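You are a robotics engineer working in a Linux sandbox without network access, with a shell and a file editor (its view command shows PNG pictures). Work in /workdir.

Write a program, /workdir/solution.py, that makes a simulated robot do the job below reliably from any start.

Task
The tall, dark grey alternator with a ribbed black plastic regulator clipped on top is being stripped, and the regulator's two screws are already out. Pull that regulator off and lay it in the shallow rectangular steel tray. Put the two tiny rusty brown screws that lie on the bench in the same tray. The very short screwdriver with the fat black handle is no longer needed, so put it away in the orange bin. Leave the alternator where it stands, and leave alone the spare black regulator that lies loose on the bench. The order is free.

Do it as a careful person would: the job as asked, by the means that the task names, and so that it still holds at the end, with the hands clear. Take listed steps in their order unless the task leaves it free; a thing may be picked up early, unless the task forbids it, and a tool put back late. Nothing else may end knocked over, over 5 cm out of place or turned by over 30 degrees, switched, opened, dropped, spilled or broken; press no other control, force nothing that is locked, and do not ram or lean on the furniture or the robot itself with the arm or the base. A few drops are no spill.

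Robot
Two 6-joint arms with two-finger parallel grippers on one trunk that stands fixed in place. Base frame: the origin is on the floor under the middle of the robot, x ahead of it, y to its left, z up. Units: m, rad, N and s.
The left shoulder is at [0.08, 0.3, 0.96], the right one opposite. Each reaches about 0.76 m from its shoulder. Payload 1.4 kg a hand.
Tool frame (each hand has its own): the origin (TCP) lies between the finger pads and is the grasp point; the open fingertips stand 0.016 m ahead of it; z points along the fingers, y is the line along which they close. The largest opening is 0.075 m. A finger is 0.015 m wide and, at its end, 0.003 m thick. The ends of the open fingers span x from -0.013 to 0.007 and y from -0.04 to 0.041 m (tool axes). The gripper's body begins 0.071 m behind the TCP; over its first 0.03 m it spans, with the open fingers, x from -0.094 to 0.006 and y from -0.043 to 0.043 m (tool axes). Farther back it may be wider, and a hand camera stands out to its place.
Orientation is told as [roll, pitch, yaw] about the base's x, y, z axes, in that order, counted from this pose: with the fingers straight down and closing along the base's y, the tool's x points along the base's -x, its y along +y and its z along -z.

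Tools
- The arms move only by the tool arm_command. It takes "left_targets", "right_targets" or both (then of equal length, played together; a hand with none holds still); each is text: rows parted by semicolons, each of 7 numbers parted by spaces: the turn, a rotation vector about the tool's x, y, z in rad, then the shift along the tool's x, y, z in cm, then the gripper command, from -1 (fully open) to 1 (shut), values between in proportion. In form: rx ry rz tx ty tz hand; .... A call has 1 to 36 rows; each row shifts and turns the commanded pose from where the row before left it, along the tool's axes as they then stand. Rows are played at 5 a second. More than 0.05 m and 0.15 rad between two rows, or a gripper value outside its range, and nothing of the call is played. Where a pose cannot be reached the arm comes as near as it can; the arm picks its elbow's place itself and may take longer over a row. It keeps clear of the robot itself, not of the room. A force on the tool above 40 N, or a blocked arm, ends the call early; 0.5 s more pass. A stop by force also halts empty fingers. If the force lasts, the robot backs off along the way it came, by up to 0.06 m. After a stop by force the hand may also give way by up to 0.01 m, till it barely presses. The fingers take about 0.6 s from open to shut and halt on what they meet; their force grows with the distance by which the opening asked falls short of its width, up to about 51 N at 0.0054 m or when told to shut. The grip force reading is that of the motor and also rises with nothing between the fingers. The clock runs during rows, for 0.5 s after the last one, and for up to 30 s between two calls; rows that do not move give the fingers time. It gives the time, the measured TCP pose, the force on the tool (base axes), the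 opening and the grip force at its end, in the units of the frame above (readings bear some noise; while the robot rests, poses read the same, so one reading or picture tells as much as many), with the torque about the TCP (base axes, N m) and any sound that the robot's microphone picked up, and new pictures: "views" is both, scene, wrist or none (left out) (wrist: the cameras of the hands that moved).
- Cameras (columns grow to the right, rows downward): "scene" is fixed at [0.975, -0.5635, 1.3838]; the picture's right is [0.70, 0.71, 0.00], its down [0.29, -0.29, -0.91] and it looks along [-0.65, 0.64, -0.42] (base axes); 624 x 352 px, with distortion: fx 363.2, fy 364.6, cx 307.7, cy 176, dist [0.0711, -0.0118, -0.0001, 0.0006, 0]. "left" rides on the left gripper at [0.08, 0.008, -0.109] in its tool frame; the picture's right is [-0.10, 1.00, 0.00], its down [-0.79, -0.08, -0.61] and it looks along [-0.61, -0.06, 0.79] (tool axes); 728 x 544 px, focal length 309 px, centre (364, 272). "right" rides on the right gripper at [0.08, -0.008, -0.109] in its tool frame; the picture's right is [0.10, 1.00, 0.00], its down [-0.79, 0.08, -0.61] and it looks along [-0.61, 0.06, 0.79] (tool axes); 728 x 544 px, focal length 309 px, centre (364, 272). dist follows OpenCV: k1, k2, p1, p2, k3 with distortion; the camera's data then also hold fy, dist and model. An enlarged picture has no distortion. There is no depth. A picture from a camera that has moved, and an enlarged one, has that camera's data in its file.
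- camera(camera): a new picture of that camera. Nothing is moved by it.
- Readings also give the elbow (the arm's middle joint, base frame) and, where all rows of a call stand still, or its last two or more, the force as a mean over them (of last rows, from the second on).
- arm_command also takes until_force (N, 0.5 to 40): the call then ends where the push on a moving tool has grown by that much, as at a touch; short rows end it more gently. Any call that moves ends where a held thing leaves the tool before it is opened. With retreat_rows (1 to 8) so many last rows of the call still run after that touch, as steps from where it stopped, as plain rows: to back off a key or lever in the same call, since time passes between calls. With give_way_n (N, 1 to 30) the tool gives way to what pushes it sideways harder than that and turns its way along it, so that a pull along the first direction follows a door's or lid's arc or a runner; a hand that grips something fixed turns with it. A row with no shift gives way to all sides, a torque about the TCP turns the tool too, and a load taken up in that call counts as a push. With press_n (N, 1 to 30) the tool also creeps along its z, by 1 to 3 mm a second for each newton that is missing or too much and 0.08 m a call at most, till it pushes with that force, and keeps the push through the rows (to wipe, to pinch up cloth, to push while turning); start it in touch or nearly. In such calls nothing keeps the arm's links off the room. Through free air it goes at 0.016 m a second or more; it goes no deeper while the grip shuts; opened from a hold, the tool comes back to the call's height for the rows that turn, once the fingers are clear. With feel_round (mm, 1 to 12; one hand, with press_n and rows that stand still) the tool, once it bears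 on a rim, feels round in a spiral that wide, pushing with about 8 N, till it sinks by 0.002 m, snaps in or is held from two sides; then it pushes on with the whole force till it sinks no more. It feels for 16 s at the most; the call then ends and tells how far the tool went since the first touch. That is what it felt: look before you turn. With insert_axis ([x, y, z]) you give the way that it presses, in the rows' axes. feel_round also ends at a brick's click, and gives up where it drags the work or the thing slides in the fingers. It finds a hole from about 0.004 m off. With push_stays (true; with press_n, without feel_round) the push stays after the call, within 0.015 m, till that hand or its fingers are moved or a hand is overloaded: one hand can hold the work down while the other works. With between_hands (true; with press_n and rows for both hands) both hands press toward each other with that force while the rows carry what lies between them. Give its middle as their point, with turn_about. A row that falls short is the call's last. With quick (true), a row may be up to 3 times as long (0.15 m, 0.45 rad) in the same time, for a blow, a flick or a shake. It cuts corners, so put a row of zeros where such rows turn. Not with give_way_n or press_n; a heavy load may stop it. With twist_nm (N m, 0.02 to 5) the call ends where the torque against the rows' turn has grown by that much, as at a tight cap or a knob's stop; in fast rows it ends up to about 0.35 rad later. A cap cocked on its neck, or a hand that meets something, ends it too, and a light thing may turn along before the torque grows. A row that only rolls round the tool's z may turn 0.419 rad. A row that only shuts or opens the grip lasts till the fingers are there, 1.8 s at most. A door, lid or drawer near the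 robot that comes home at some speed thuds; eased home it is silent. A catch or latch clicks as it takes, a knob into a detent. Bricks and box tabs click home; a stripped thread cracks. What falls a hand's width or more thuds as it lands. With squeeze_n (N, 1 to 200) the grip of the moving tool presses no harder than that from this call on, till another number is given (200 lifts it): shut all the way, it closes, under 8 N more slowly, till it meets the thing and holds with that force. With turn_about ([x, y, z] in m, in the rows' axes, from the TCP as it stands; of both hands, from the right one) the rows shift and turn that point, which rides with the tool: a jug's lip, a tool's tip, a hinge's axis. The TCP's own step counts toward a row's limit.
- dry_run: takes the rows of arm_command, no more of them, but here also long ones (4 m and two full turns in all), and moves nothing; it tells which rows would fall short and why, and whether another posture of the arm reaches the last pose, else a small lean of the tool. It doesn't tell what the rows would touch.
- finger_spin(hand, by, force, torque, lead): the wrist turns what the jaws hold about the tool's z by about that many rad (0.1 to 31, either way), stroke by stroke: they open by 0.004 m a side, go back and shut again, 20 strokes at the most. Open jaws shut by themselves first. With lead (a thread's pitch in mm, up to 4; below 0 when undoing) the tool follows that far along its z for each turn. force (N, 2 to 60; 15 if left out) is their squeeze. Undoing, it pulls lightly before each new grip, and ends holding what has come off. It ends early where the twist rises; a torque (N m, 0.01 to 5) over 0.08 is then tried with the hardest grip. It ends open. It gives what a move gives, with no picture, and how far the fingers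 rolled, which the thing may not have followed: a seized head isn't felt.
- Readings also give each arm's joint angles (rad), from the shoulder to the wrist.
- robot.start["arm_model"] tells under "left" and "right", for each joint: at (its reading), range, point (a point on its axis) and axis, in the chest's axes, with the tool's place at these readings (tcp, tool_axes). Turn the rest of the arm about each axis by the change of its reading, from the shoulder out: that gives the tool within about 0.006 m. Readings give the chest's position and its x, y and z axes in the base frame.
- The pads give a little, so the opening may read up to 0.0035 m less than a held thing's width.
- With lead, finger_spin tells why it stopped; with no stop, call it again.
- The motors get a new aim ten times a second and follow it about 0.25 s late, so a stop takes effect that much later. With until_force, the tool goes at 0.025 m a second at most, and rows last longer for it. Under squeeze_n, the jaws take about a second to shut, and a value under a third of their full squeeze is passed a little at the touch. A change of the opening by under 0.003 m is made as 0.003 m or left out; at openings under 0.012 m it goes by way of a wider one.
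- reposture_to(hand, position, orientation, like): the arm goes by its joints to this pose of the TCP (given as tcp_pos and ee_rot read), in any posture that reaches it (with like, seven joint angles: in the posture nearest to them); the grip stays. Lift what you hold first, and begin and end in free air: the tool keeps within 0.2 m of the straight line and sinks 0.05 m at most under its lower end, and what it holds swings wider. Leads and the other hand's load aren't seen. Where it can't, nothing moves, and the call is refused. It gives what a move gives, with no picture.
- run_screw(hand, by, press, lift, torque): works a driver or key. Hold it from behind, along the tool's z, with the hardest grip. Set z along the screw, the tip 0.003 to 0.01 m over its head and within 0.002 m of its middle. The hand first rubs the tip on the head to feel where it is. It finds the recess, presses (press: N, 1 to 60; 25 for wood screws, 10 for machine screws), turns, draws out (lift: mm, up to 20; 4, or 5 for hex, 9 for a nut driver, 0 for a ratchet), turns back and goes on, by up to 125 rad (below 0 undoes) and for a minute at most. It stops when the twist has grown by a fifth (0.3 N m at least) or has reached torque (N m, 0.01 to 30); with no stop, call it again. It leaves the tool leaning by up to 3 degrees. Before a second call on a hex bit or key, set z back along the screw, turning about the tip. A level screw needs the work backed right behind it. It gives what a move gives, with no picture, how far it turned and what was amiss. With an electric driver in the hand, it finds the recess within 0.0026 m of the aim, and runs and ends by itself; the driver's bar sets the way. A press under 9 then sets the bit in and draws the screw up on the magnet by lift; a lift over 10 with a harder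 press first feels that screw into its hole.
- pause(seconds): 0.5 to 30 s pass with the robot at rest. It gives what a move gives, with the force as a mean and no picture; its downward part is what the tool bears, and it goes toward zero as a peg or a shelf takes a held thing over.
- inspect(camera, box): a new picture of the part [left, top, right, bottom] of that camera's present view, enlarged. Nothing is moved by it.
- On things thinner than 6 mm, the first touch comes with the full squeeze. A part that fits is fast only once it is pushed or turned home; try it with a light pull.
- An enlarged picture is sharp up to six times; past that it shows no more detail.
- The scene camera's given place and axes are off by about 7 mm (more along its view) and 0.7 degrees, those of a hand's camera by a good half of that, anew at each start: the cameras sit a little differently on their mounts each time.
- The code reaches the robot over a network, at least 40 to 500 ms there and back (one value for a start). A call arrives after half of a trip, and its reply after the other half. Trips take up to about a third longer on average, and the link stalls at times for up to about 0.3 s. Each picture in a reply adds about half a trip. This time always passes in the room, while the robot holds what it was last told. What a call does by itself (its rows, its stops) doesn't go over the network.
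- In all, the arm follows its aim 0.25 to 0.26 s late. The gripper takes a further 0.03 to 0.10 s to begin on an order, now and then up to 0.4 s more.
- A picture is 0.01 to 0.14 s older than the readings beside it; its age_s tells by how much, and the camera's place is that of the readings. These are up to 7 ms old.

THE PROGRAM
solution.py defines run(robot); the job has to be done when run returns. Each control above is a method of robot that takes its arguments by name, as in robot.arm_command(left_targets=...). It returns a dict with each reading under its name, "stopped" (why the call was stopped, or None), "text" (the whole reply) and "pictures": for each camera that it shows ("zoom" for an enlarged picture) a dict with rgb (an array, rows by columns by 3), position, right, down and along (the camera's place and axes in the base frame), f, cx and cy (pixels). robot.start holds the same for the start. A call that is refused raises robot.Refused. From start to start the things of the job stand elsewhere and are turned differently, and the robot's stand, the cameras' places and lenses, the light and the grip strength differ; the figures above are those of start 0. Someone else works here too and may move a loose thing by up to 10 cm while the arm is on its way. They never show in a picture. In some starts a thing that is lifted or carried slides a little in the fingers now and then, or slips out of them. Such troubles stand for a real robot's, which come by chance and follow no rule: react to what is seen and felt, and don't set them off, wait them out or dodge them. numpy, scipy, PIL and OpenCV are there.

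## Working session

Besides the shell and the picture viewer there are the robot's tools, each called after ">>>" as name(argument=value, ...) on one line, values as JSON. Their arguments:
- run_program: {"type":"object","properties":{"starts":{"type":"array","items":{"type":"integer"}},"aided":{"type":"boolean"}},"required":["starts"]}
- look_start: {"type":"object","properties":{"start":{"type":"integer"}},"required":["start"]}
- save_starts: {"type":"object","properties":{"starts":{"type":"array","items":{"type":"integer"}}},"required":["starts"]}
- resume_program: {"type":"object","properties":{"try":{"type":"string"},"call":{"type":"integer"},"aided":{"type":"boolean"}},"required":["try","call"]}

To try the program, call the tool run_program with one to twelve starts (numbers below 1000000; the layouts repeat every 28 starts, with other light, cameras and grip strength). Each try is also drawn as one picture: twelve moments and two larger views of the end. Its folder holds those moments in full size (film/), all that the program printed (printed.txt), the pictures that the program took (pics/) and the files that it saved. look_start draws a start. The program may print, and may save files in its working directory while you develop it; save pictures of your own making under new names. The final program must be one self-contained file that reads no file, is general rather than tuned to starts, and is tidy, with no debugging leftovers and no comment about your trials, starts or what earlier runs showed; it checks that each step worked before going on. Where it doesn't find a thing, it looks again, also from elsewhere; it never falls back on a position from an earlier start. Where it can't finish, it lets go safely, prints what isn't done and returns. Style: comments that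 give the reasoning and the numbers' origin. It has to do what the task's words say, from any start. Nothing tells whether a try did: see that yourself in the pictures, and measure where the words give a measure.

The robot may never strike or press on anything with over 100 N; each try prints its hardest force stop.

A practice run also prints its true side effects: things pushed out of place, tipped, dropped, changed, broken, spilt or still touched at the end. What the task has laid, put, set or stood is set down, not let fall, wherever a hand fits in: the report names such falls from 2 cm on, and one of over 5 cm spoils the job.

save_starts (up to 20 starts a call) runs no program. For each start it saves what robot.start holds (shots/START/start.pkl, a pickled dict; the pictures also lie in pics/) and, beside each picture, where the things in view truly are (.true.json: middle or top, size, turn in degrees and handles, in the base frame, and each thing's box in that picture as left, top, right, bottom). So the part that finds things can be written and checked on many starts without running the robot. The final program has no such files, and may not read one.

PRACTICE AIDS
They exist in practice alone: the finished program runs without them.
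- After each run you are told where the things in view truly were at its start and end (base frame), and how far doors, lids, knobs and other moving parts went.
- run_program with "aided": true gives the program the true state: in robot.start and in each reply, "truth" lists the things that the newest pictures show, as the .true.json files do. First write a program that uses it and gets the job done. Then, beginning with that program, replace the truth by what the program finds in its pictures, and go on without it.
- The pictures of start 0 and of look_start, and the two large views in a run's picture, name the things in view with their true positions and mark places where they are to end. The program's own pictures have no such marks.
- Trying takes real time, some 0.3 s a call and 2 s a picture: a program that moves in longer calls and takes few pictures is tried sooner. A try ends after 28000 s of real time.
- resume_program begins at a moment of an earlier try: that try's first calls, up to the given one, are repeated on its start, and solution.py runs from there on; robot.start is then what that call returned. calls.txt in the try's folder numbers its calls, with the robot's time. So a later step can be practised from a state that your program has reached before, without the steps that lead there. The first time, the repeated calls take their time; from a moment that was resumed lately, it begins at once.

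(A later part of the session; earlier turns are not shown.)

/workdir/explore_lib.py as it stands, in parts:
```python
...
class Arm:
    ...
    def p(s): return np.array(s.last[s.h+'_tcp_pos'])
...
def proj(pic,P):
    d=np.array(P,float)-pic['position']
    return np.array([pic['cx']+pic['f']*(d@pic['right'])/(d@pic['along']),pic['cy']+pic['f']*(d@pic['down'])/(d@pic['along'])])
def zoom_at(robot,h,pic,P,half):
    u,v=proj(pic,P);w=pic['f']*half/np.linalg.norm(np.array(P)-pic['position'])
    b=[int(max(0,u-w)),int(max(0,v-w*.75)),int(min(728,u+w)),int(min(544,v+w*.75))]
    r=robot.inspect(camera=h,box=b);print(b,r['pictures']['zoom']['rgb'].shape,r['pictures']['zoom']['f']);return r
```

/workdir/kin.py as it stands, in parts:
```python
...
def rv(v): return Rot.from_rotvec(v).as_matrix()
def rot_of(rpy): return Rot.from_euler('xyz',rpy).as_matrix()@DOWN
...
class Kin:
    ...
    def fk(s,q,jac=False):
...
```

>>> run_program(starts=[0,28,56,5])

```text
start 0: the program ran to its end; ended at 50 s after 33 calls; force stops 0; side effects: none; picture: runs/005_start0/film.png
truly, at the start (base frame, m): worn regulator middle [0.548, 0.036, 1.022], turned -78.0 degrees; steel parts tray top [0.56, -0.125, 0.883], turned 0.0 degrees; regulator screw middle [0.463, -0.066, 0.886], turned -129.0 degrees; steel parts tray middle [0.56, -0.125, 0.891], turned 0.0 degrees; regulator screw middle [0.452, -0.028, 0.886], turned 103.0 degrees; stubby screwdriver middle [0.595, 0.237, 0.896], turned -90.0 degrees; orange parts bin middle [0.54, -0.25, 0.915], turned 0.0 degrees; red test lead middle [0.451, 0.185, 0.831]; red tool tin middle [0.521, 0.413, 0.892], turned -19.0 degrees; cross bit middle [0.513, 0.424, 0.89], turned -105.0 degrees; red test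 probe middle [0.484, 0.151, 0.885], turned -22.0 degrees; black test lead middle [0.451, 0.154, 0.806]; multimeter dial middle [0.603, 0.312, 0.915], turned to 0.0 degrees (shut -100.0, open 100.0); digital multimeter middle [0.612, 0.313, 0.901], turned -86.0 degrees; red tin lid middle [0.541, 0.469, 0.892], turned to 180.0 degrees (shut 0.0, open 180.0); black test probe middle [0.519, 0.089, 0.885], turned -26.0 degrees
truly, at the end (base frame, m): worn regulator middle [0.548, 0.036, 1.022], turned -78.0 degrees; steel parts tray top [0.59, -0.128, 0.883], turned 0.0 degrees; regulator screw middle [0.463, -0.066, 0.886], turned -129.0 degrees; steel parts tray middle [0.59, -0.128, 0.891], turned 0.0 degrees; regulator screw middle [0.452, -0.028, 0.886], turned 103.0 degrees; stubby screwdriver middle [0.595, 0.237, 0.896], turned -90.0 degrees; orange parts bin middle [0.54, -0.25, 0.915], turned 0.0 degrees; red test probe middle [0.484, 0.151, 0.885], turned -22.0 degrees; black test probe middle [0.519, 0.089, 0.885], turned -26.0 degrees; dirty alternator middle [0.575, 0.042, 0.956], turned -78.0 degrees; red test lead middle [0.451, 0.185, 0.831]; cross-peen hammer middle [0.51, -0.535, 0.894], turned -102.0 degrees; black test lead middle [0.451, 0.154, 0.806]; spare regulator middle [0.637, 0.166, 0.894], turned -138.0 degrees; wrench socket middle [0.687, 0.263, 1.07], turned to 0.0 degrees (shut 0.0, open 360.0); multimeter dial middle [0.603, 0.312, 0.915], turned to 0.0 degrees (shut -100.0, open 100.0)
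truly, parts that move: multimeter dial turns from -100 (shut) to 100 (open) degrees: 0 at the start, 0 to 0 on the way, 0 at the end; red tin lid turns from 0 (shut) to 180 (open) degrees: 180 at the start, 180 to 180 on the way, 180 at the end; small bench drawer slides from 0 (shut) to 320 (open) mm: 0 at the start, 0 to 0 on the way, 0 at the end; wrench direction switch slides from -3 (shut) to 3 (open) mm: -3 at the start, -3 to -3 on the way, -3 at the end; wrench trigger slides from 0 (shut) to 7 (open) mm: -0 at the start, -0 to -0 on the way, -0 at the end; wrench socket turns from 0 (shut) to 360 (open) degrees: 0 at the start, 0 to 0 on the way, 0 at the end; yellow hold button slides from 0 (shut) to 2 (open) mm: -0 at the start, -0 to -0 on the way, -0 at the end

start 28: the program ran to its end; ended at 49 s after 33 calls; force stops 0; side effects: none; picture: runs/005_start28/film.png
truly, at the start (base frame, m): worn regulator middle [0.548, 0.036, 1.022], turned -78.0 degrees; regulator screw middle [0.463, -0.066, 0.886], turned -129.0 degrees; steel parts tray middle [0.56, -0.125, 0.891], turned 0.0 degrees; regulator screw middle [0.452, -0.028, 0.886], turned 103.0 degrees; stubby screwdriver middle [0.595, 0.237, 0.896], turned -90.0 degrees; orange parts bin middle [0.54, -0.25, 0.915], turned 0.0 degrees; red test lead middle [0.451, 0.185, 0.831]; red tool tin middle [0.521, 0.413, 0.892], turned -19.0 degrees; red test probe middle [0.484, 0.151, 0.885], turned -22.0 degrees; black test lead middle [0.451, 0.154, 0.806]; multimeter dial middle [0.603, 0.312, 0.915], turned to 0.0 degrees (shut -100.0, open 100.0); digital multimeter middle [0.612, 0.313, 0.901], turned -86.0 degrees; red tin lid middle [0.541, 0.469, 0.892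], turned to 180.0 degrees (shut 0.0, open 180.0); black test probe middle [0.519, 0.089, 0.885], turned -26.0 degrees; cross-peen hammer middle [0.51, -0.535, 0.894], turned -102.0 degrees; spare regulator middle [0.637, 0.166, 0.894], turned -138.0 degrees
truly, at the end (base frame, m): worn regulator middle [0.548, 0.036, 1.022], turned -78.0 degrees; steel parts tray top [0.56, -0.125, 0.883], turned 0.0 degrees; regulator screw middle [0.463, -0.066, 0.886], turned -129.0 degrees; steel parts tray middle [0.56, -0.125, 0.891], turned 0.0 degrees; regulator screw middle [0.452, -0.028, 0.886], turned 103.0 degrees; stubby screwdriver middle [0.595, 0.237, 0.896], turned -90.0 degrees; orange parts bin middle [0.54, -0.25, 0.915], turned 0.0 degrees; red test probe middle [0.484, 0.151, 0.885], turned -22.0 degrees; black test probe middle [0.519, 0.089, 0.885], turned -26.0 degrees; dirty alternator middle [0.575, 0.042, 0.956], turned -78.0 degrees; cross-peen hammer middle [0.51, -0.535, 0.894], turned -102.0 degrees; red test lead middle [0.451, 0.185, 0.831]; black test lead middle [0.451, 0.154, 0.806]; wrench socket middle [0.687, 0.263, 1.07], turned to 0.0 degrees (shut 0.0, open 360.0); spare regulator middle [0.637, 0.166, 0.894], turned -138.0 degrees; multimeter dial middle [0.603, 0.312, 0.915], turned to 0.0 degrees (shut -100.0, open 100.0)
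truly, parts that move: multimeter dial turns from -100 (shut) to 100 (open) degrees: 0 at the start, 0 to 0 on the way, 0 at the end; red tin lid turns from 0 (shut) to 180 (open) degrees: 180 at the start, 180 to 180 on the way, 180 at the end; small bench drawer slides from 0 (shut) to 320 (open) mm: 0 at the start, 0 to 0 on the way, 0 at the end; wrench socket turns from 0 (shut) to 360 (open) degrees: 0 at the start, 0 to 0 on the way, 0 at the end; wrench direction switch slides from -3 (shut) to 3 (open) mm: -3 at the start, -3 to -3 on the way, -3 at the end; wrench trigger slides from 0 (shut) to 7 (open) mm: -0 at the start, -0 to -0 on the way, -0 at the end; yellow hold button slides from 0 (shut) to 2 (open) mm: -0 at the start, -0 to -0 on the way, -0 at the end

start 56: the program ran to its end; ended at 50 s after 33 calls; force stops 0; side effects: none; picture: runs/005_start56/film.png
truly, at the start (base frame, m): worn regulator middle [0.548, 0.036, 1.022], turned -78.0 degrees; steel parts tray top [0.56, -0.125, 0.883], turned 0.0 degrees; regulator screw middle [0.463, -0.066, 0.886], turned -129.0 degrees; steel parts tray middle [0.56, -0.125, 0.891], turned 0.0 degrees; regulator screw middle [0.452, -0.028, 0.886], turned 103.0 degrees; stubby screwdriver middle [0.595, 0.237, 0.896], turned -90.0 degrees; orange parts bin middle [0.54, -0.25, 0.915], turned 0.0 degrees; red test lead middle [0.451, 0.185, 0.831]; red tool tin middle [0.521, 0.413, 0.892], turned -19.0 degrees; red test probe middle [0.484, 0.151, 0.885], turned -22.0 degrees; black test lead middle [0.451, 0.154, 0.806]; multimeter dial middle [0.603, 0.312, 0.915], turned to 0.0 degrees (shut -100.0, open 100.0); digital multimeter middle [0.612, 0.313, 0.901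], turned -86.0 degrees; red tin lid middle [0.541, 0.469, 0.892], turned to 180.0 degrees (shut 0.0, open 180.0); black test probe middle [0.519, 0.089, 0.885], turned -26.0 degrees; cross-peen hammer middle [0.51, -0.535, 0.894], turned -102.0 degrees
truly, at the end (base frame, m): worn regulator middle [0.548, 0.036, 1.022], turned -78.0 degrees; steel parts tray top [0.56, -0.125, 0.883], turned 0.0 degrees; regulator screw middle [0.463, -0.066, 0.886], turned -129.0 degrees; steel parts tray middle [0.56, -0.125, 0.891], turned 0.0 degrees; regulator screw middle [0.452, -0.028, 0.886], turned 103.0 degrees; stubby screwdriver middle [0.595, 0.237, 0.896], turned -90.0 degrees; orange parts bin middle [0.54, -0.25, 0.915], turned 0.0 degrees; red test probe middle [0.484, 0.151, 0.885], turned -22.0 degrees; black test probe middle [0.519, 0.089, 0.885], turned -26.0 degrees; dirty alternator middle [0.575, 0.042, 0.956], turned -78.0 degrees; cross-peen hammer middle [0.51, -0.535, 0.894], turned -102.0 degrees; red test lead middle [0.451, 0.185, 0.831]; black test lead middle [0.451, 0.154, 0.806]; wrench socket middle [0.687, 0.263, 1.07], turned to 0.0 degrees (shut 0.0, open 360.0); spare regulator middle [0.637, 0.166, 0.894], turned -138.0 degrees; multimeter dial middle [0.603, 0.312, 0.915], turned to 0.0 degrees (shut -100.0, open 100.0)
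truly, parts that move: multimeter dial turns from -100 (shut) to 100 (open) degrees: 0 at the start, 0 to 0 on the way, 0 at the end; red tin lid turns from 0 (shut) to 180 (open) degrees: 180 at the start, 180 to 180 on the way, 180 at the end; small bench drawer slides from 0 (shut) to 320 (open) mm: 0 at the start, 0 to 0 on the way, 0 at the end; wrench socket turns from 0 (shut) to 360 (open) degrees: 0 at the start, 0 to 0 on the way, 0 at the end; wrench direction switch slides from -3 (shut) to 3 (open) mm: -3 at the start, -3 to -3 on the way, -3 at the end; wrench trigger slides from 0 (shut) to 7 (open) mm: -0 at the start, -0 to -0 on the way, -0 at the end; yellow hold button slides from 0 (shut) to 2 (open) mm: -0 at the start, -0 to -0 on the way, -0 at the end

start 5: the program ran to its end; ended at 65 s after 33 calls; force stops 0; side effects: none; picture: runs/005_start5/film.png
truly, at the start (base frame, m): worn regulator middle [0.548, 0.036, 1.022], turned -78.0 degrees; steel parts tray top [0.56, -0.125, 0.883], turned 0.0 degrees; regulator screw middle [0.457, -0.072, 0.886], turned 109.0 degrees; steel parts tray middle [0.56, -0.125, 0.891], turned 0.0 degrees; regulator screw middle [0.466, -0.154, 0.886], turned 127.0 degrees; stubby screwdriver middle [0.595, 0.237, 0.896], turned -90.0 degrees; orange parts bin middle [0.54, -0.25, 0.915], turned 0.0 degrees; red test lead middle [0.451, 0.185, 0.831]; red tool tin middle [0.521, 0.413, 0.892], turned -19.0 degrees; black test lead middle [0.451, 0.154, 0.806]; red test probe middle [0.484, 0.151, 0.885], turned -22.0 degrees; multimeter dial middle [0.603, 0.312, 0.915], turned to 0.0 degrees (shut -100.0, open 100.0); digital multimeter middle [0.612, 0.313, 0.901],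 turned -86.0 degrees; red tin lid middle [0.541, 0.469, 0.892], turned to 180.0 degrees (shut 0.0, open 180.0); black test probe middle [0.519, 0.089, 0.885], turned -26.0 degrees; cross-peen hammer middle [0.51, -0.535, 0.894], turned -102.0 degrees
truly, at the end (base frame, m): worn regulator middle [0.548, 0.036, 1.022], turned -78.0 degrees; steel parts tray top [0.556, -0.095, 0.883], turned 0.0 degrees; regulator screw middle [0.457, -0.072, 0.886], turned 109.0 degrees; steel parts tray middle [0.556, -0.095, 0.891], turned 0.0 degrees; regulator screw middle [0.466, -0.154, 0.886], turned 127.0 degrees; stubby screwdriver middle [0.595, 0.237, 0.896], turned -90.0 degrees; orange parts bin middle [0.54, -0.25, 0.915], turned 0.0 degrees; red test probe middle [0.484, 0.151, 0.885], turned -22.0 degrees; black test probe middle [0.519, 0.089, 0.885], turned -26.0 degrees; dirty alternator middle [0.575, 0.042, 0.956], turned -78.0 degrees; red test lead middle [0.451, 0.185, 0.831]; cross-peen hammer middle [0.51, -0.535, 0.894], turned -102.0 degrees; black test lead middle [0.451, 0.154, 0.806]; spare regulator middle [0.637, 0.166, 0.894], turned -138.0 degrees; wrench socket middle [0.687, 0.263, 1.07], turned to 0.0 degrees (shut 0.0, open 360.0); multimeter dial middle [0.603, 0.312, 0.915], turned to 0.0 degrees (shut -100.0, open 100.0)
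truly, parts that move: multimeter dial turns from -100 (shut) to 100 (open) degrees: 0 at the start, 0 to 0 on the way, 0 at the end; red tin lid turns from 0 (shut) to 180 (open) degrees: 180 at the start, 180 to 180 on the way, 180 at the end; small bench drawer slides from 0 (shut) to 320 (open) mm: 0 at the start, 0 to 0 on the way, 0 at the end; wrench socket turns from 0 (shut) to 360 (open) degrees: 0 at the start, 0 to 0 on the way, 0 at the end; wrench direction switch slides from -3 (shut) to 3 (open) mm: -3 at the start, -3 to -3 on the way, -3 at the end; wrench trigger slides from 0 (shut) to 7 (open) mm: -0 at the start, -0 to -0 on the way, -0 at the end; yellow hold button slides from 0 (shut) to 2 (open) mm: -0 at the start, -0 to -0 on the way, -0 at the end
```

```bash
cd /workdir; ls runs/005_start0; cat > ba.py <<'E'
import pickle,cv2,numpy as np,sys
from kin import *
from scipy.optimize import least_squares
import scipy.sparse as sp, scipy.sparse.linalg as spl
def camR(p): return Rot.from_matrix(np.array([p['right'],p['down'],p['along']]).T).as_matrix()
def gmask(h):
    m=np.full((544,728),255,np.uint8)
    if h=='right':
        for poly in([[275,222],[290,230],[272,385],[430,385],[430,240],[452,235],[595,395],[595,420],[520,490],[520,544],[155,544],[155,490],[92,405]],): cv2.fillPoly(m,[np.array(poly)],0)
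    else:
        for poly in([[275,232],[295,240],[295,385],[460,385],[436,220],[456,220],[636,395],[575,490],[575,544],[195,544],[195,490],[122,400]],): cv2.fillPoly(m,[np.array(poly)],0)
    return cv2.erode(m,np.ones((17,17),np.uint8))
sift=cv2.SIFT_create(3000,contrastThreshold=0.02)
def feats(p,h):
    g=cv2.cvtColor(p['rgb'],cv2.COLOR_RGB2GRAY)
    k,d=sift.detectAndCompute(g,gmask(h))
    d=np.sqrt(d/d.sum(1,keepdims=True))
    uv=np.array([a.pt for a in k])+0.25
    return (uv-[p['cx'],p['cy']])/p['f'],d.astype(np.float32)
def match(a,b,ratio=0.75):
    s=a@b.T;i=np.argpartition(-s,1,axis=1)[:,:2];r=np.arange(len(a))
    d=np.sqrt(np.maximum(2-2*s[r[:,None],i],0));ok=(d[:,0]<ratio*d[:,1])&(s.argmax(0)[i[:,0]]==r)
    return r[ok],i[ok,0]
def bundle(Rs,Cs,X,ci,pi,uv,R0,C0,extra=None,iters=25,wr=1/0.1,wp=1/0.05):
    n=len(Rs);m=len(X);f=309.4;lam=1e-3
    for it in range(iters):
        d=np.einsum('nji,nj->ni',Rs[ci],X[pi]-Cs[ci]);r=(d[:,:2]/d[:,2:]-uv)*f
        e=np.linalg.norm(r,axis=1);w=1/np.sqrt(1+(e/(1.0 if it>6 else 8))**2)*(d[:,2]>0.03)
        Jd=np.zeros((len(d),2,3));Jd[:,0,0]=Jd[:,1,1]=f/d[:,2];Jd[:,:,2]=-f*d[:,:2]/d[:,2:]**2
        JX=Jd@Rs[ci].transpose(0,2,1);v=X[pi]-Cs[ci]
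        Jw=np.cross(JX,v[:,None,:])
        J=np.concatenate([Jw,-JX,JX],2)*w[:,None,None]
        cols=np.concatenate([ci[:,None]*6+np.arange(6),6*n+pi[:,None]*3+np.arange(3)],1)
        A=sp.coo_matrix((J.ravel(),(np.repeat(np.arange(2*len(d)),9),np.repeat(cols,2,0).ravel())),shape=(2*len(d),6*n+3*m)).tocsr()
        H=(A.T@A).tocsr();g=A.T@(r*w[:,None]).ravel()
        pw=np.r_[np.tile([wr]*3+[wp]*3,n),np.zeros(3*m)]**2
        pr=np.r_[np.c_[Rot.from_matrix(Rs@R0.transpose(0,2,1)).as_rotvec(),Cs-C0].ravel(),np.zeros(3*m)]
        if extra is not None:
            for k,P in extra: pw[6*n+3*k:6*n+3*k+3]=1e8;pr[6*n+3*k:6*n+3*k+3]=X[k]-P
        H=H+sp.diags(pw+np.r_[np.zeros(6*n),np.full(3*m,30.)]);g=g+pw*pr
        H=H.tocsr();B=H[:6*n,:6*n].toarray();E=H[:6*n,6*n:];Cb=H[6*n:,6*n:].tobsr((3,3))
        Ci=sp.bsr_matrix((np.linalg.inv(Cb.data),Cb.indices,Cb.indptr),shape=Cb.shape).tocsr()
        EC=E@Ci;dc=-np.linalg.solve(B-(EC@E.T).toarray(),g[:6*n]-EC@g[6*n:]);dx=-Ci@(g[6*n:]+E.T@dc)
        dc=dc.reshape(n,6);Rs=Rot.from_rotvec(dc[:,:3]).as_matrix()@Rs;Cs=Cs+dc[:,3:];X=X+dx.reshape(m,3)
    return Rs,Cs,X,e
def tri(Rs,Cs,uv):
    d=np.einsum('nij,nj->ni',Rs,np.c_[uv,np.ones(len(uv))]);d/=np.linalg.norm(d,axis=1,keepdims=True)
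    M=np.eye(3)-d[:,:,None]*d[:,None,:]
    return np.linalg.solve(M.sum(0)+1e-9*np.eye(3),np.einsum('nij,nj->i',M,Cs)),d
if __name__=='__main__':
    V=[]
    for s in(28,56):
        st,log=pickle.load(open(f'runs/005_start{s}/log.pkl','rb'))
        V+=[(s,h,r,r['pictures'][h]) for h,r in log]
    F=[feats(v[3],v[1]) for v in V];R0=np.array([camR(v[3]) for v in V]);C0=np.array([v[3]['position'] for v in V])
    par={}
    def find(a):
        while par.setdefault(a,a)!=a: par[a]=par[par[a]];a=par[a]
        return a
    for i in range(len(V)):
        for j in range(i):
            if np.linalg.norm(C0[i]-C0[j])>0.3: continue
            a,b=match(F[i][1],F[j][1])
            if len(a)<25: continue
            E,inl=cv2.findEssentialMat(F[i][0][a],F[j][0][b],np.eye(3),cv2.RANSAC,0.999,1.0/309)
            if inl is None or inl.sum()<20: continue
            for x,y in zip(a[inl.ravel()>0],b[inl.ravel()>0]): par[find((i,x))]=find((j,y))
    tr={}
    for k in list(par): tr.setdefault(find(k),[]).append(k)
    ci=[];pi=[];uv=[];X=[];desc=[]
    for t in tr.values():
        c=[k[0] for k in t]
        if len(t)<4 or len(set(c))<len(c) or np.ptp(C0[c],axis=0).max()<0.05: continue
        u=np.array([F[i][0][x] for i,x in t]);P,d=tri(R0[c],C0[c],u)
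        dep=((P-C0[c])*d).sum(1)
        if dep.min()<0.08 or dep.max()>2: P=C0[c[0]]+d[0]*0.5
        ci+=c;pi+=[len(X)]*len(c);uv+=list(u);X.append(P);desc+=[F[i][1][x] for i,x in t]
    ci,pi,uv,X,desc=map(np.array,(ci,pi,uv,X,desc));print(len(X),len(ci),np.bincount(ci))
    Rs,Cs,X,e=bundle(R0.copy(),C0.copy(),X,ci,pi,uv,R0,C0,iters=40)
    print(np.percentile(e,[50,80,90,95]))
    pickle.dump((Rs,Cs,X,e,ci,pi,uv,desc,R0,C0),open('ba0.pkl','wb'))
E
time python3 ba.py
```

```text
calls.txt
film
film.png
log.pkl
pics
printed.txt
solution.py
4291 30016 [504 536 753 892 843 855 691 484 599 527 407 225 667 424 617 674 520 305
 434 298 208 445 608 389 514 438 357 486 571 424 527 677 751 770 797 617
 463 559 487 384 188 592 358 550 618 422 359 463 324 228 504 676 446 543
 471 354 550 643]
[0.31969931 0.69042973 1.09250988 1.68448174]
real	0m57.422s
user	1m41.331s
sys	0m3.395s
```

```bash
cd /workdir; cat > ba2.py <<'E'
from ba import *
Rs,Cs,X,e,ci,pi,uv,desc,R0,C0=pickle.load(open('ba0.pkl','rb'))
V=[]
for s in(28,56):
    st,log=pickle.load(open(f'runs/005_start{s}/log.pkl','rb'))
    V+=[(s,h,r,r['pictures'][h]) for h,r in log]
cor=np.array([[.54+a*.085,-.25+b*.05,z] for a in(-1,1) for b in(-1,1) for z in(.88,.95)])
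def pr(R,C,P):
    d=(P-C)@R;return d[...,:2]/d[...,2:]*309.4+[364,272]
obs={}
for i,v in enumerate(V):
    hsv=cv2.cvtColor(v[3]['rgb'],cv2.COLOR_RGB2HSV)
    m=((hsv[...,0]>4)&(hsv[...,0]<22)&(hsv[...,1]>120)&(hsv[...,2]>70)).astype(np.uint8)
    n,lab,stt,_=cv2.connectedComponentsWithStats(m);k=1+stt[1:,4].argmax()
    if stt[k,4]<3000: continue
    c=max(cv2.findContours((lab==k).astype(np.uint8),cv2.RETR_EXTERNAL,cv2.CHAIN_APPROX_NONE)[0],key=len)
    ap=cv2.approxPolyDP(cv2.convexHull(c),3,True)[:,0]+0.5
    g=gmask(v[1]);g[:4]=0;g[-4:]=0;g[:,:4]=0;g[:,-4:]=0
    P=pr(Rs[i],Cs[i],cor)
    for k in range(8):
        d=np.linalg.norm(ap-P[k],axis=1);j=d.argmin()
        if d[j]<22 and g[int(ap[j,1]),int(ap[j,0])] and np.linalg.norm(P-ap[j],axis=1).argmin()==k: obs.setdefault(k,[]).append((i,(ap[j]-[364,272])/309.4))
A=[];B=[]
for k,o in obs.items():
    for rep in range(4):
        c=[a for a,_ in o];u=np.array([b for _,b in o]);P,_=tri(Rs[c],Cs[c],u)
        er=np.array([np.linalg.norm(pr(Rs[a],Cs[a],P)-(b*309.4+[364,272])) for a,b in o])
        o=[x for x,ee in zip(o,er) if ee<max(1.5,np.percentile(er,75))]
    print(k,len(o),np.median(er).round(2),((P-cor[k])*1000).round(1))
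    if len(o)>=5:A.append(P);B.append(cor[k])
# screws
for S in([0.463,-0.066,0.8895],[0.452,-0.028,0.8895]):
    o=[]
    for i,v in enumerate(V):
        im=v[3]['rgb'].astype(float);u=pr(Rs[i],Cs[i],np.array(S))
        if not(25<u[0]<700 and 25<u[1]<500) or not gmask(v[1])[int(u[1]),int(u[0])]: continue
        x,y=int(u[0])-22,int(u[1])-22;w=cv2.GaussianBlur(im[y:y+45,x:x+45],(0,0),1);w/=np.median(w,(0,1))
        m=((w[...,0]-w[...,2])/(w.mean(2)+.05)>0.12)&(w.mean(2)<0.75)
        n,lab,stt,cen=cv2.connectedComponentsWithStats(m.astype(np.uint8))
        if n<2: continue
        k=1+np.linalg.norm(cen[1:]-22,axis=1).argmin()
        if stt[k,4]>15:o.append((i,(cen[k]+[x+.5,y+.5]-[364,272])/309.4))
    for rep in range(4):
        c=[a for a,_ in o];u=np.array([b for _,b in o]);P,_=tri(Rs[c],Cs[c],u)
        er=np.array([np.linalg.norm(pr(Rs[a],Cs[a],P)-(b*309.4+[364,272])) for a,b in o])
        o=[x for x,ee in zip(o,er) if ee<max(1.5,np.percentile(er,75))]
    print('screw',len(o),np.median(er).round(2),((P-S)*1000).round(1));A.append(P);B.append(np.array(S))
A=np.array(A);B=np.array(B)
f=lambda x:(x[6]*(A-A.mean(0))@rv(x[:3]).T+A.mean(0)+x[3:6]-B).ravel()
x=least_squares(f,[0,0,0,0,0,0,1.]).x;print(x.round(4),(f(x)*1000).round(1))
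T=lambda P:x[6]*(P-A.mean(0))@rv(x[:3]).T+A.mean(0)+x[3:6]
X=T(X);Cs=T(Cs);Rs=rv(x[:3])@Rs
# bench plane check
good=np.bincount(pi,e)/np.bincount(pi)<0.7
b=good&(abs(X[:,2]-.88)<.006)&(X[:,0]>.45)&(X[:,0]<.8)&(abs(X[:,1])<.6)
pl=least_squares(lambda c:(X[b,2]-c[0]-c[1]*(X[b,0]-.5)-c[2]*X[b,1])/.0007,[.88,0,0],loss='cauchy');print('plane',b.sum(),pl.x)
pickle.dump((Rs,Cs,X,e,ci,pi,uv,desc,R0,C0),open('ba1.pkl','wb'))
E
python3 ba2.py
```

```text
0 13 0.95 [-0.4 20.8  4.3]
2 10 0.43 [ 0.6 15.1  6.5]
3 5 1.06 [ 1.3 15.8 -0.6]
5 8 0.78 [-9.1 18.8  4.7]
7 23 0.9 [-7.6 14.7  3.4]
6 9 0.83 [-10.4  16.7  10.9]
4 2 0.17 [ 467.2   34.  -303. ]
1 7 0.57 [ 6.8  7.7 -3.6]
screw 33 0.28 [-0.7 11.5  6.1]
screw 36 0.37 [-0.1 10.3  7.3]
[-0.0251  0.0238 -0.0105  0.0022 -0.0146 -0.0043  1.0405] [-2.3  2.1  2.5 -0.2  0.3  2.3  2.2  2.6 -2.4 -2.8  0.1  1.8 -0.2 -0.2
 -2.2 -4.7  0.3  2.9  6.7 -9.9 -2.8  0.4  2.  -1.4  1.   2.5 -0.8]
plane 507 [ 0.87978962 -0.01537194 -0.00386407]
```

```bash
cd /workdir; python3 - <<'E'
s=open('ba2.py').read()
i=s.index('A=np.array(A);B=np.array(B)');j=s.index('T=lambda')
new='''
o=[];S=np.array([0.628,0.334,0.913])
for i,v in enumerate(V):
    hsv=cv2.cvtColor(v[3]['rgb'],cv2.COLOR_RGB2HSV);u=pr(Rs[i],Cs[i],S+[0,.01,.005])
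    m=((hsv[...,0]>18)&(hsv[...,0]<35)&(hsv[...,1]>100)&(hsv[...,2]>150)).astype(np.uint8)
    n,lab,stt,cen=cv2.connectedComponentsWithStats(m)
    if n<2 or v[1]=='right':continue
    d=np.linalg.norm(cen[1:]-u,axis=1);k=1+d.argmin()
    if d.min()<25 and stt[k,4]>10:o.append((i,(cen[k]+.5-[364,272])/309.4))
for rep in range(3):
    c=[a for a,_ in o];u=np.array([b for _,b in o]);P,_=tri(Rs[c],Cs[c],u)
    er=np.array([np.linalg.norm(pr(Rs[a],Cs[a],P)-(b*309.4+[364,272])) for a,b in o])
    o=[x for x,ee in zip(o,er) if ee<max(1.5,np.percentile(er,75))]
print('button',len(o),np.median(er),P-S);A.append(P);B.append(S)
A=np.array(A);B=np.array(B);W=np.r_[[.25]*(len(A)-3),1,1,1][:,None]
good=np.bincount(pi,e)/np.bincount(pi)<0.7
b=good&(abs(X[:,2]-.885)<.015)&(X[:,0]>.46)&(X[:,0]<.8)&(abs(X[:,1])<.6)
Tx=lambda x,P:x[6]*(P-A.mean(0))@rv(x[:3]).T+A.mean(0)+x[3:6]
f=lambda x:np.r_[((Tx(x,A)-B)*W).ravel()*1000,(Tx(x,X[b])[:,2]-.88)*1000]
x=least_squares(f,[-0.025,0.01,-0.01,0.002,-0.0146,-0.004,1.02],loss='soft_l1',x_scale=.001).x
x=least_squares(f,x,loss='cauchy',x_scale=.001).x;print(x.round(4),((Tx(x,A)-B)*1000).round(1))
'''
open('ba2.py','w').write(s[:i]+new+s[j:]+'''
for i,v in enumerate(V):
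    r=v[2];h=v[1];p=np.array(r[h+'_tcp_pos']);Rt=rot_of(r[h+'_ee_rot'])
    dR=Rs[i]@R0[i].T;pt=Cs[i]+dR@(p-C0[i]);w=Rot.from_matrix(dR).as_rotvec()
    print(v[0],h[0],p.round(2),'tcp',((pt-p)*1000).round(1),'cam',((Cs[i]-C0[i])*1000).round(0),'rot base',np.degrees(w).round(1),'tool',np.degrees(Rt.T@w).round(1))
''')
E
python3 ba2.py | tail -n +11
```

```text
button 13 0.18991455142176034 [-0.00613074 -0.00262904  0.01653131]
[-2.0900e-02  9.7000e-03  8.0000e-04  3.0000e-03 -1.3600e-02 -6.1000e-03
  1.0339e+00] [[  0.1   1.5   0.8]
 [  1.   -1.    1.1]
 [  2.5   1.1  -4. ]
 [ -2.4   1.1   2. ]
 [ -1.    0.2  -1.4]
 [ -4.5   0.9   4. ]
 [  8.2 -10.7  -4.8]
 [ -0.1  -0.   -2. ]
 [  0.2   0.1  -1.3]
 [ -0.1  -0.3  -0.3]]
plane 499 [ 8.80048070e-01 -1.91654868e-03  9.73986796e-05]
28 r [ 0.36 -0.3   1.1 ] tcp [ 0.3 -1.1 -3.7] cam [ 4. -1.  3.] rot base [ 0.5  3.2 -0.4] tool [-0.2  3.2  0.6]
28 r [ 0.42 -0.27  1.1 ] tcp [ 0.6 -2.2 -4.4] cam [ 4. -2.  2.] rot base [ 0.2  3.3 -0.5] tool [-0.2  3.3  0.6]
28 r [ 0.38 -0.2   1.1 ] tcp [ 1.3 -3.7 -3.2] cam [ 6. -2.  3.] rot base [-0.6  3.3 -0.4] tool [-0.2  3.3  0.5]
28 r [ 0.38 -0.12  1.1 ] tcp [ 2.3 -6.2 -4.1] cam [ 6. -4.  3.] rot base [-1.3  3.1 -0.4] tool [0.  3.4 0.5]
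28 r [ 0.44 -0.12  1.1 ] tcp [ 1.7 -3.9 -5.7] cam [ 5. -2.  2.] rot base [-1.2  3.2 -0.2] tool [-0.1  3.4  0.3]
28 r [ 0.44 -0.12  1.05] tcp [ 1.6 -4.9 -4.6] cam [ 6. -3.  2.] rot base [-1.2  3.2 -0.3] tool [-0.1  3.4  0.4]
28 r [ 0.4  -0.12  1.  ] tcp [ 2.  -6.8 -2.8] cam [ 7. -4.  3.] rot base [-1.3  3.2 -0.6] tool [-0.1  3.4  0.6]
28 r [ 0.4  -0.12  1.  ] tcp [ 0.5 -4.7 -2. ] cam [ 6. -2.  3.] rot base [-1.1  3.  -0.3] tool [1.1 3.  0.1]
28 r [ 0.44 -0.1   0.95] tcp [ 2.  -7.  -2.5] cam [ 7. -4.  3.] rot base [-1.4  3.1 -0.6] tool [0.1 3.4 0.6]
28 r [ 0.47 -0.12  0.96] tcp [ 0.5 -4.2 -4.8] cam [ 5. -3.  2.] rot base [-1.   3.3 -0.1] tool [0.2 3.4 0.1]
28 r [ 0.5  -0.12  0.99] tcp [ 0.7 -3.6 -7.1] cam [ 4. -3.  0.] rot base [-0.9  3.4 -0. ] tool [ 0.2  3.5 -0.1]
28 r [ 0.5  -0.12  0.99] tcp [ 2.7 -5.4 -9.9] cam [ 4. -5. -2.] rot base [-0.9  3.4 -0.2] tool [ 0.3  3.5 -0.1]
28 r [ 0.47 -0.06  1.07] tcp [ 3.7 -6.4 -8.6] cam [ 5. -5. -0.] rot base [-1.5  3.2 -0.3] tool [0.2 3.5 0.2]
28 r [ 0.49 -0.    1.08] tcp [  5.   -6.2 -10.9] cam [ 6. -6. -2.] rot base [-1.8  3.2 -0.1] tool [ 0.2  3.6 -0.1]
28 r [0.42 0.   1.07] tcp [ 4.7 -7.5 -9.3] cam [ 6. -6. -1.] rot base [-2.   2.9 -0.2] tool [ 0.5  3.5 -0.2]
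28 r [ 0.38 -0.05  1.1 ] tcp [ 2.9 -6.2 -5.8] cam [ 6. -4.  1.] rot base [-2.   2.9 -0.2] tool [0.1 3.5 0.2]
28 r [ 0.36 -0.3   1.1 ] tcp [ 0.4 -0.3 -4. ] cam [ 4. -0.  2.] rot base [ 0.5  3.2 -0.3] tool [-0.3  3.2  0.4]
28 l [0.36 0.3  1.1 ] tcp [-1.9 -0.8  9.1] cam [-6. -2.  1.] rot base [-0.5 -3.7  0.8] tool [ 0.1 -3.7 -1. ]
28 l [0.42 0.25 1.1 ] tcp [-2.1 -1.8  8.7] cam [-6. -3.  1.] rot base [-1.1 -3.6  0.9] tool [ 0.3 -3.6 -1.2]
28 l [0.5  0.24 1.02] tcp [-2.2 -2.4  8.1] cam [-6. -3.  1.] rot base [-1.1 -3.5  0.8] tool [ 0.3 -3.6 -1.1]
28 l [0.55 0.24 0.97] tcp [-2.5 -2.9  7. ] cam [-7. -3. -0.] rot base [-0.9 -3.4  0.8] tool [ 0.2 -3.5 -1. ]
28 l [0.46 0.2  1.07] tcp [-2.6 -2.3  8.9] cam [-6. -3.  1.] rot base [-1.4 -3.3  1. ] tool [-0.1 -3.5 -1.1]
28 l [0.4  0.12 1.1 ] tcp [-3.9 -6.1  8.6] cam [-8. -6.  1.] rot base [-2.2 -2.9  0.9] tool [ 0.3 -3.6 -1.1]
28 l [0.48 0.08 1.09] tcp [-6.6 -6.3 11. ] cam [-9. -6.  3.] rot base [-2.2 -2.8  0.6] tool [ 0.1 -3.5 -0.9]
28 l [0.42 0.02 1.08] tcp [-5.7 -7.1  8.6] cam [-9. -6.  1.] rot base [-2.6 -2.3  0.8] tool [ 0.2 -3.4 -1.1]
28 l [ 0.42 -0.03  1.  ] tcp [-5.2 -7.5  7.4] cam [-9. -6.  0.] rot base [-2.6 -2.2  1. ] tool [ 0.1 -3.4 -1.2]
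28 l [ 0.43 -0.05  0.97] tcp [-5.4 -7.6  6.8] cam [-9. -6. -0.] rot base [-2.6 -2.1  1.1] tool [-0.1 -3.3 -1.1]
28 l [ 0.4  -0.    1.04] tcp [-5.8 -9.4  6.3] cam [-9. -8. -0.] rot base [-2.6 -2.1  0.8] tool [ 1.2 -2.9 -1.4]
28 l [0.36 0.15 1.1 ] tcp [-3.8 -7.7  7.8] cam [-8. -7.  1.] rot base [-2.  -3.   0.8] tool [ 0.2 -3.6 -0.9]
56 r [ 0.36 -0.3   1.1 ] tcp [-9.8 -4.9 -2.3] cam [-7. -4.  3.] rot base [ 0.3  2.6 -0.7] tool [0.  2.6 0.8]
56 r [ 0.42 -0.27  1.1 ] tcp [-9.2 -6.7 -2.8] cam [-6. -5.  3.] rot base [ 0.1  2.7 -0.8] tool [0.1 2.7 0.8]
56 r [ 0.38 -0.2   1.1 ] tcp [-7.9 -9.9 -1.1] cam [-5. -8.  4.] rot base [-0.6  2.7 -0.7] tool [0.1 2.7 0.7]
56 r [ 0.38 -0.12  1.1 ] tcp [ -6.4 -12.8  -2. ] cam [ -4. -10.   3.] rot base [-1.3  2.5 -0.6] tool [0.3 2.8 0.6]
56 r [ 0.44 -0.12  1.1 ] tcp [ -6.8 -11.   -4.5] cam [-5. -9.  1.] rot base [-1.   2.7 -0.5] tool [0.1 2.9 0.5]
56 r [ 0.44 -0.12  1.05] tcp [ -7.1 -10.8  -1.8] cam [-4. -9.  4.] rot base [-1.1  2.6 -0.5] tool [0.1 2.8 0.5]
56 r [ 0.4  -0.12  1.  ] tcp [ -5.5 -13.3   1.3] cam [ -2. -10.   6.] rot base [-1.3  2.5 -0.8] tool [0.2 2.8 0.7]
56 r [ 0.4  -0.12  1.  ] tcp [-8.7 -8.7  1.1] cam [-4. -6.  5.] rot base [-1.2  2.6 -0.5] tool [1.3 2.6 0.3]
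56 r [ 0.44 -0.1   0.95] tcp [ -6.2 -14.    1.2] cam [ -3. -11.   6.] rot base [-1.4  2.5 -0.8] tool [0.3 2.9 0.8]
56 r [ 0.47 -0.12  0.96] tcp [ -8.5 -10.3  -2.5] cam [-5. -8.  3.] rot base [-1.   2.7 -0.4] tool [0.4 2.9 0.3]
56 r [ 0.5  -0.12  0.99] tcp [-8.7 -9.2 -6.2] cam [-6. -7.  0.] rot base [-0.9  2.9 -0.4] tool [0.5 3.  0.1]
56 r [ 0.5  -0.12  0.99] tcp [ -7.  -10.9 -10.7] cam [-6. -9. -4.] rot base [-0.8  2.8 -0.5] tool [0.6 2.9 0.1]
56 r [ 0.47 -0.06  1.07] tcp [ -4.7 -13.6  -9.3] cam [ -4. -12.  -3.] rot base [-1.3  2.7 -0.6] tool [0.4 3.  0.4]
56 r [ 0.49 -0.    1.08] tcp [ -3.6 -13.  -12.8] cam [ -4. -12.  -6.] rot base [-1.6  2.6 -0.4] tool [ 0.5  3.  -0. ]
56 r [0.42 0.   1.07] tcp [ -3.8 -14.5  -9.3] cam [ -3. -12.  -3.] rot base [-1.8  2.4 -0.5] tool [ 0.8  2.9 -0. ]
56 r [ 0.38 -0.05  1.1 ] tcp [ -4.8 -13.8  -3.6] cam [ -3. -11.   2.] rot base [-1.7  2.3 -0.5] tool [0.3 2.9 0.4]
56 r [ 0.36 -0.3   1.1 ] tcp [-9.6 -4.1 -2. ] cam [-6. -3.  3.] rot base [ 0.3  2.7 -0.6] tool [0.  2.7 0.7]
56 l [0.36 0.3  1.1 ] tcp [-1.6 -5.4  7.8] cam [-5. -5.  1.] rot base [-0.7 -3.4  0. ] tool [ 0.6 -3.4 -0.3]
56 l [0.42 0.25 1.1 ] tcp [-2.1 -6.2  7.2] cam [-6. -5.  0.] rot base [-1.2 -3.2  0.1] tool [ 0.8 -3.3 -0.5]
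56 l [0.5  0.24 1.02] tcp [-2.1 -7.7  6.3] cam [-5. -6. -1.] rot base [-1.2 -3.1 -0.1] tool [ 0.8 -3.2 -0.3]
56 l [0.55 0.24 0.97] tcp [-2.5 -7.4  5.3] cam [-6. -6. -2.] rot base [-1.1 -3.1 -0.1] tool [ 0.7 -3.2 -0.3]
56 l [0.46 0.2  1.08] tcp [-3.1 -6.7  7.8] cam [-6. -6.  1.] rot base [-1.4 -3.   0.2] tool [ 0.4 -3.2 -0.4]
56 l [0.4  0.12 1.1 ] tcp [ -5.4 -10.    7. ] cam [-8. -8.  0.] rot base [-2.2 -2.5  0.1] tool [ 0.7 -3.2 -0.4]
56 l [0.48 0.08 1.08] tcp [-7.2 -9.4  9.4] cam [-8. -8.  2.] rot base [-2.  -2.5 -0.2] tool [ 0.6 -3.1 -0.2]
56 l [0.42 0.02 1.08] tcp [ -7.2 -10.4   6.6] cam [-9. -8. -0.] rot base [-2.5 -2.  -0. ] tool [ 0.8 -3.  -0.4]
56 l [ 0.42 -0.03  1.01] tcp [ -7.5 -10.7   5.3] cam [-10.  -8.  -1.] rot base [-2.5 -1.7  0.2] tool [ 0.7 -3.  -0.5]
56 l [ 0.43 -0.05  0.97] tcp [ -7.7 -10.2   5.4] cam [-10.  -8.  -1.] rot base [-2.5 -1.7  0.2] tool [ 0.4 -3.  -0.5]
56 l [0.4  0.   1.05] tcp [ -8.  -14.1   5. ] cam [-10. -11.  -1.] rot base [-2.6 -1.8 -0.1] tool [ 1.8 -2.6 -0.7]
56 l [0.36 0.15 1.1 ] tcp [ -5.2 -11.5   6.3] cam [-9. -9. -0.] rot base [-2.1 -2.6 -0. ] tool [ 0.8 -3.3 -0.3]
```

```bash
cd /workdir; cat > ba3.py <<'E'
from ba import *
np.set_printoptions(linewidth=170,suppress=True)
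Rs,Cs,X,e,ci,pi,uv,desc,R0,C0=pickle.load(open('ba1.pkl','rb'))
V=[];ST={}
for s in(28,56):
    st,log=pickle.load(open(f'runs/005_start{s}/log.pkl','rb'));ST[s]=st
    V+=[(s,h,r,r['pictures'][h]) for h,r in log]
for s in(28,56):
  for h in('right','left'):
    k=Kin(ST[s]['arm_model'][h],np.array([0,0,0.96]));I=[i for i,v in enumerate(V) if v[0]==s and v[1]==h]
    D=[]
    for i in I:
        r=V[i][2];q=np.array(r[h+'_joint angles']);p=np.array(r[h+'_tcp_pos']);R=rot_of(r[h+'_ee_rot'])
        p1,R1,J,P=k.fk(q,True);D.append((p,R,J,P,p1-p,R.T@(C0[i]-p)))
    if s==28:print('fk diff',np.abs([d[4] for d in D]).max(0),'mount',np.mean([d[5] for d in D],0),np.std([d[5] for d in D],0))
    for mode in('X','qX','qXg'):
        def f(x):
            o=[]
            for i,(p,R,J,P,_,_) in zip(I,D):
                dq=x[6:12]*(mode!='X')
                if mode=='qXg':
                    for j in(1,2,3): dq[j]+=x[11+j]*(np.cross(0.5*(p+P[4])-P[j],[0,0,-1])@J[3:,j])
                tw=J@dq;w=tw[3:]+R@x[:3];t=tw[:3]+R@x[3:6]
                Rc=rv(w)@R0[i];C=p+t+rv(w)@(C0[i]-p)
                o.append(np.r_[Rot.from_matrix(Rc@Rs[i].T).as_rotvec()*300,(C-Cs[i])*1000])
            return np.r_[np.ravel(o),x[6:12]*10,x[12:]*3]
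        r=least_squares(f,np.zeros(15));o=r.fun[:-9].reshape(-1,6)
        print(s,h,mode,'rms rot deg',np.degrees(o[:,:3].std(0)/300).round(2),'mm',o[:,3:].std(0).round(1),'| X',np.degrees(r.x[:3]).round(1),(r.x[3:6]*1000).round(1),'dq',np.degrees(r.x[6:12]).round(1),'g',r.x[12:].round(3))
E
python3 ba3.py
```

```text
fk diff [0.00051526 0.00055981 0.00071817] mount [ 0.08097646 -0.00905364 -0.10958196] [0.00022867 0.00029647 0.00034723]
28 right X rms rot deg [0.4  0.13 0.17] mm [0.6 2.1 2.4] | X [0.1 3.4 0.3] [ 2.8 -5.1  4.8] dq [0. 0. 0. 0. 0. 0.] g [0. 0. 0.]
28 right qX rms rot deg [0.14 0.15 0.14] mm [0.5 1.6 1.3] | X [0.1 0.5 0.6] [-3.7 -0.1  0.1] dq [-0.8  1.7 -1.5  2.6 -0.7 -0.9] g [0. 0. 0.]
28 right qXg rms rot deg [0.16 0.11 0.14] mm [0.5 1.7 0.7] | X [-0.3  0.6  0.6] [-4.6  0.4  2.9] dq [-0.7  1.6 -4.3  3.2 -0.2 -0.8] g [-0.015  0.171 -0.109]
fk diff [0.00034468 0.00050939 0.00048878] mount [ 0.07934559  0.00831568 -0.10906713] [0.00024563 0.0002438  0.00023538]
28 left X rms rot deg [0.26 0.28 0.11] mm [0.5 3.4 1.2] | X [ 0.2 -3.5 -1.1] [-2.7 -6.2 -7.8] dq [0. 0. 0. 0. 0. 0.] g [0. 0. 0.]
28 left qX rms rot deg [0.12 0.12 0.11] mm [0.9 2.9 1.2] | X [-0.6 -0.2 -3.2] [10.2  0.8 -8.7] dq [ 0.9 -0.3  0.1 -3.2 -0.2 -1.3] g [0. 0. 0.]
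28 left qXg rms rot deg [0.12 0.1  0.11] mm [0.7 2.8 0.6] | X [-0.2 -0.  -3.4] [  7.9   0.8 -12.7] dq [ 1.1 -2.8  6.4 -5.3  0.2 -1.4] g [ 0.08  -0.237  0.141]
56 right X rms rot deg [0.39 0.12 0.15] mm [0.7 1.8 1.9] | X [0.4 2.8 0.4] [11.4 -8.2 -1.2] dq [0. 0. 0. 0. 0. 0.] g [0. 0. 0.]
56 right qX rms rot deg [0.12 0.13 0.13] mm [0.4 1.3 1. ] | X [ 0.4 -0.1 -0.7] [ 3.7 -4.9 -5. ] dq [-0.7  1.3 -1.   2.5 -0.7  0.7] g [0. 0. 0.]
56 right qXg rms rot deg [0.14 0.08 0.13] mm [0.4 1.3 0.5] | X [ 0.1  0.1 -0.7] [ 2.9 -4.4 -2.5] dq [-0.6  1.1 -3.3  3.  -0.2  0.8] g [-0.009  0.143 -0.086]
56 left X rms rot deg [0.26 0.27 0.13] mm [0.7 3.1 1.1] | X [ 0.8 -3.1 -0.4] [ -2.3 -10.3  -6.3] dq [0. 0. 0. 0. 0. 0.] g [0. 0. 0.]
56 left qX rms rot deg [0.11 0.12 0.12] mm [0.7 2.6 1.1] | X [-0.1  0.4 -2.4] [12.  -3.5 -7.5] dq [ 0.8 -0.  -0.2 -3.2 -0.3 -1.4] g [0. 0. 0.]
56 left qXg rms rot deg [0.11 0.08 0.12] mm [0.5 2.4 0.6] | X [ 0.3  0.5 -2. ] [  9.8  -2.9 -11.1] dq [ 1.  -2.5  5.6 -5.2  0.1 -0.7] g [ 0.075 -0.222  0.129]
```

```bash
cd /workdir; python3 - <<'E'
s=open('ba3.py').read()
s=s.replace("t=tw[:3]+R@x[3:6]","t=tw[:3]+R@x[3:6]+x[15:18]").replace("np.zeros(15)","np.zeros(18)").replace("x[12:]*3]","x[12:15]*3,x[15:]*10,x[:3]*50,x[3:6]*100]").replace("r.fun[:-9]","r.fun[:-18]").replace("r.x[12:].round(3))","r.x[12:15].round(3),'b',(r.x[15:]*1000).round(1))")
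open('ba3.py','w').write(s)
E
python3 ba3.py
```

```text
fk diff [0.00051526 0.00055981 0.00071817] mount [ 0.08097646 -0.00905364 -0.10958196] [0.00022867 0.00029647 0.00034723]
28 right X rms rot deg [0.4  0.13 0.17] mm [0.5 1.  0.6] | X [0.1 3.4 0.3] [11.3 -2.8 -1.9] dq [ 0.  0. -0.  0. -0. -0.] g [0. 0. 0.] b [11.3  1.1 -2.3]
28 right qX rms rot deg [0.09 0.12 0.14] mm [0.3 0.6 0.4] | X [0.1 0.4 0.1] [ 0.2 -2.4 -0.5] dq [-0.2  0.5 -0.3  2.8 -0.4  0.2] g [-0. -0.  0.] b [10.1  1.3 -0.7]
28 right qXg rms rot deg [0.08 0.05 0.13] mm [0.3 0.6 0.3] | X [-0.   0.4  0. ] [ 0.3 -1.7  0.6] dq [-0.  -0.4  0.5  2.4 -0.2  0.4] g [ 0.029 -0.018  0.06 ] b [11.2  0.4  0.9]
fk diff [0.00034468 0.00050939 0.00048878] mount [ 0.07934559  0.00831568 -0.10906713] [0.00024563 0.0002438  0.00023538]
28 left X rms rot deg [0.26 0.28 0.11] mm [0.5 1.1 0.5] | X [ 0.2 -3.5 -1.1] [-12.9  -1.4  -0.8] dq [ 0.  0. -0.  0.  0.  0.] g [-0.  0.  0.] b [-13.6  -0.2   1.7]
28 left qX rms rot deg [0.07 0.1  0.11] mm [0.3 0.6 0.3] | X [-0.5 -0.3 -0. ] [ 0.4  0.3 -4.2] dq [-0.3  0.5 -0.8 -2.9 -0.7  0.7] g [ 0.  0. -0.] b [-14.8   0.    0.6]
28 left qXg rms rot deg [0.05 0.04 0.11] mm [0.3 0.6 0.2] | X [-0.4 -0.3 -0. ] [ 0.3  0.1 -4.1] dq [-0.2 -0.6  1.  -3.8 -0.6  0.8] g [ 0.031 -0.047  0.059] b [-14.1   0.7   2.3]
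56 right X rms rot deg [0.39 0.12 0.15] mm [0.5 1.1 0.7] | X [0.4 2.8 0.4] [17.5 -4.6 -6.6] dq [ 0.  0. -0. -0.  0. -0.] g [0. 0. 0.] b [ 8.8 -1.1 -2.2]
56 right qX rms rot deg [0.09 0.11 0.13] mm [0.4 0.7 0.4] | X [ 0.4 -0.1  0.1] [ 6.5 -3.8 -5.3] dq [-0.2  0.5 -0.2  2.6 -0.4  0.3] g [-0.  0. -0.] b [ 7.5 -0.9 -0.3]
56 right qXg rms rot deg [0.08 0.04 0.13] mm [0.4 0.7 0.3] | X [ 0.1 -0.1  0.1] [ 6.  -2.7 -3.9] dq [-0.1 -0.6  0.2  2.3 -0.1  0.5] g [0.03  0.011 0.024] b [ 8.3 -1.9  0.8]
56 left X rms rot deg [0.26 0.27 0.13] mm [0.8 1.2 0.6] | X [ 0.8 -3.1 -0.4] [-10.7  -5.7   0.6] dq [0. 0. 0. 0. 0. 0.] g [ 0. -0. -0.] b [-11.9  -0.6   2.4]
56 left qX rms rot deg [0.07 0.11 0.13] mm [0.3 0.5 0.3] | X [-0.1  0.1 -0. ] [ 3.3 -3.4 -3.5] dq [-0.2  0.6 -0.9 -3.  -0.8  0.2] g [ 0. -0. -0.] b [-13.   -0.5   1. ]
56 left qXg rms rot deg [0.05 0.05 0.13] mm [0.3 0.5 0.2] | X [-0.1  0.2  0. ] [ 3.4 -3.5 -3.2] dq [-0.  -0.5  1.  -3.9 -0.7  0.3] g [ 0.031 -0.056  0.068] b [-12.3   0.    2.9]
```

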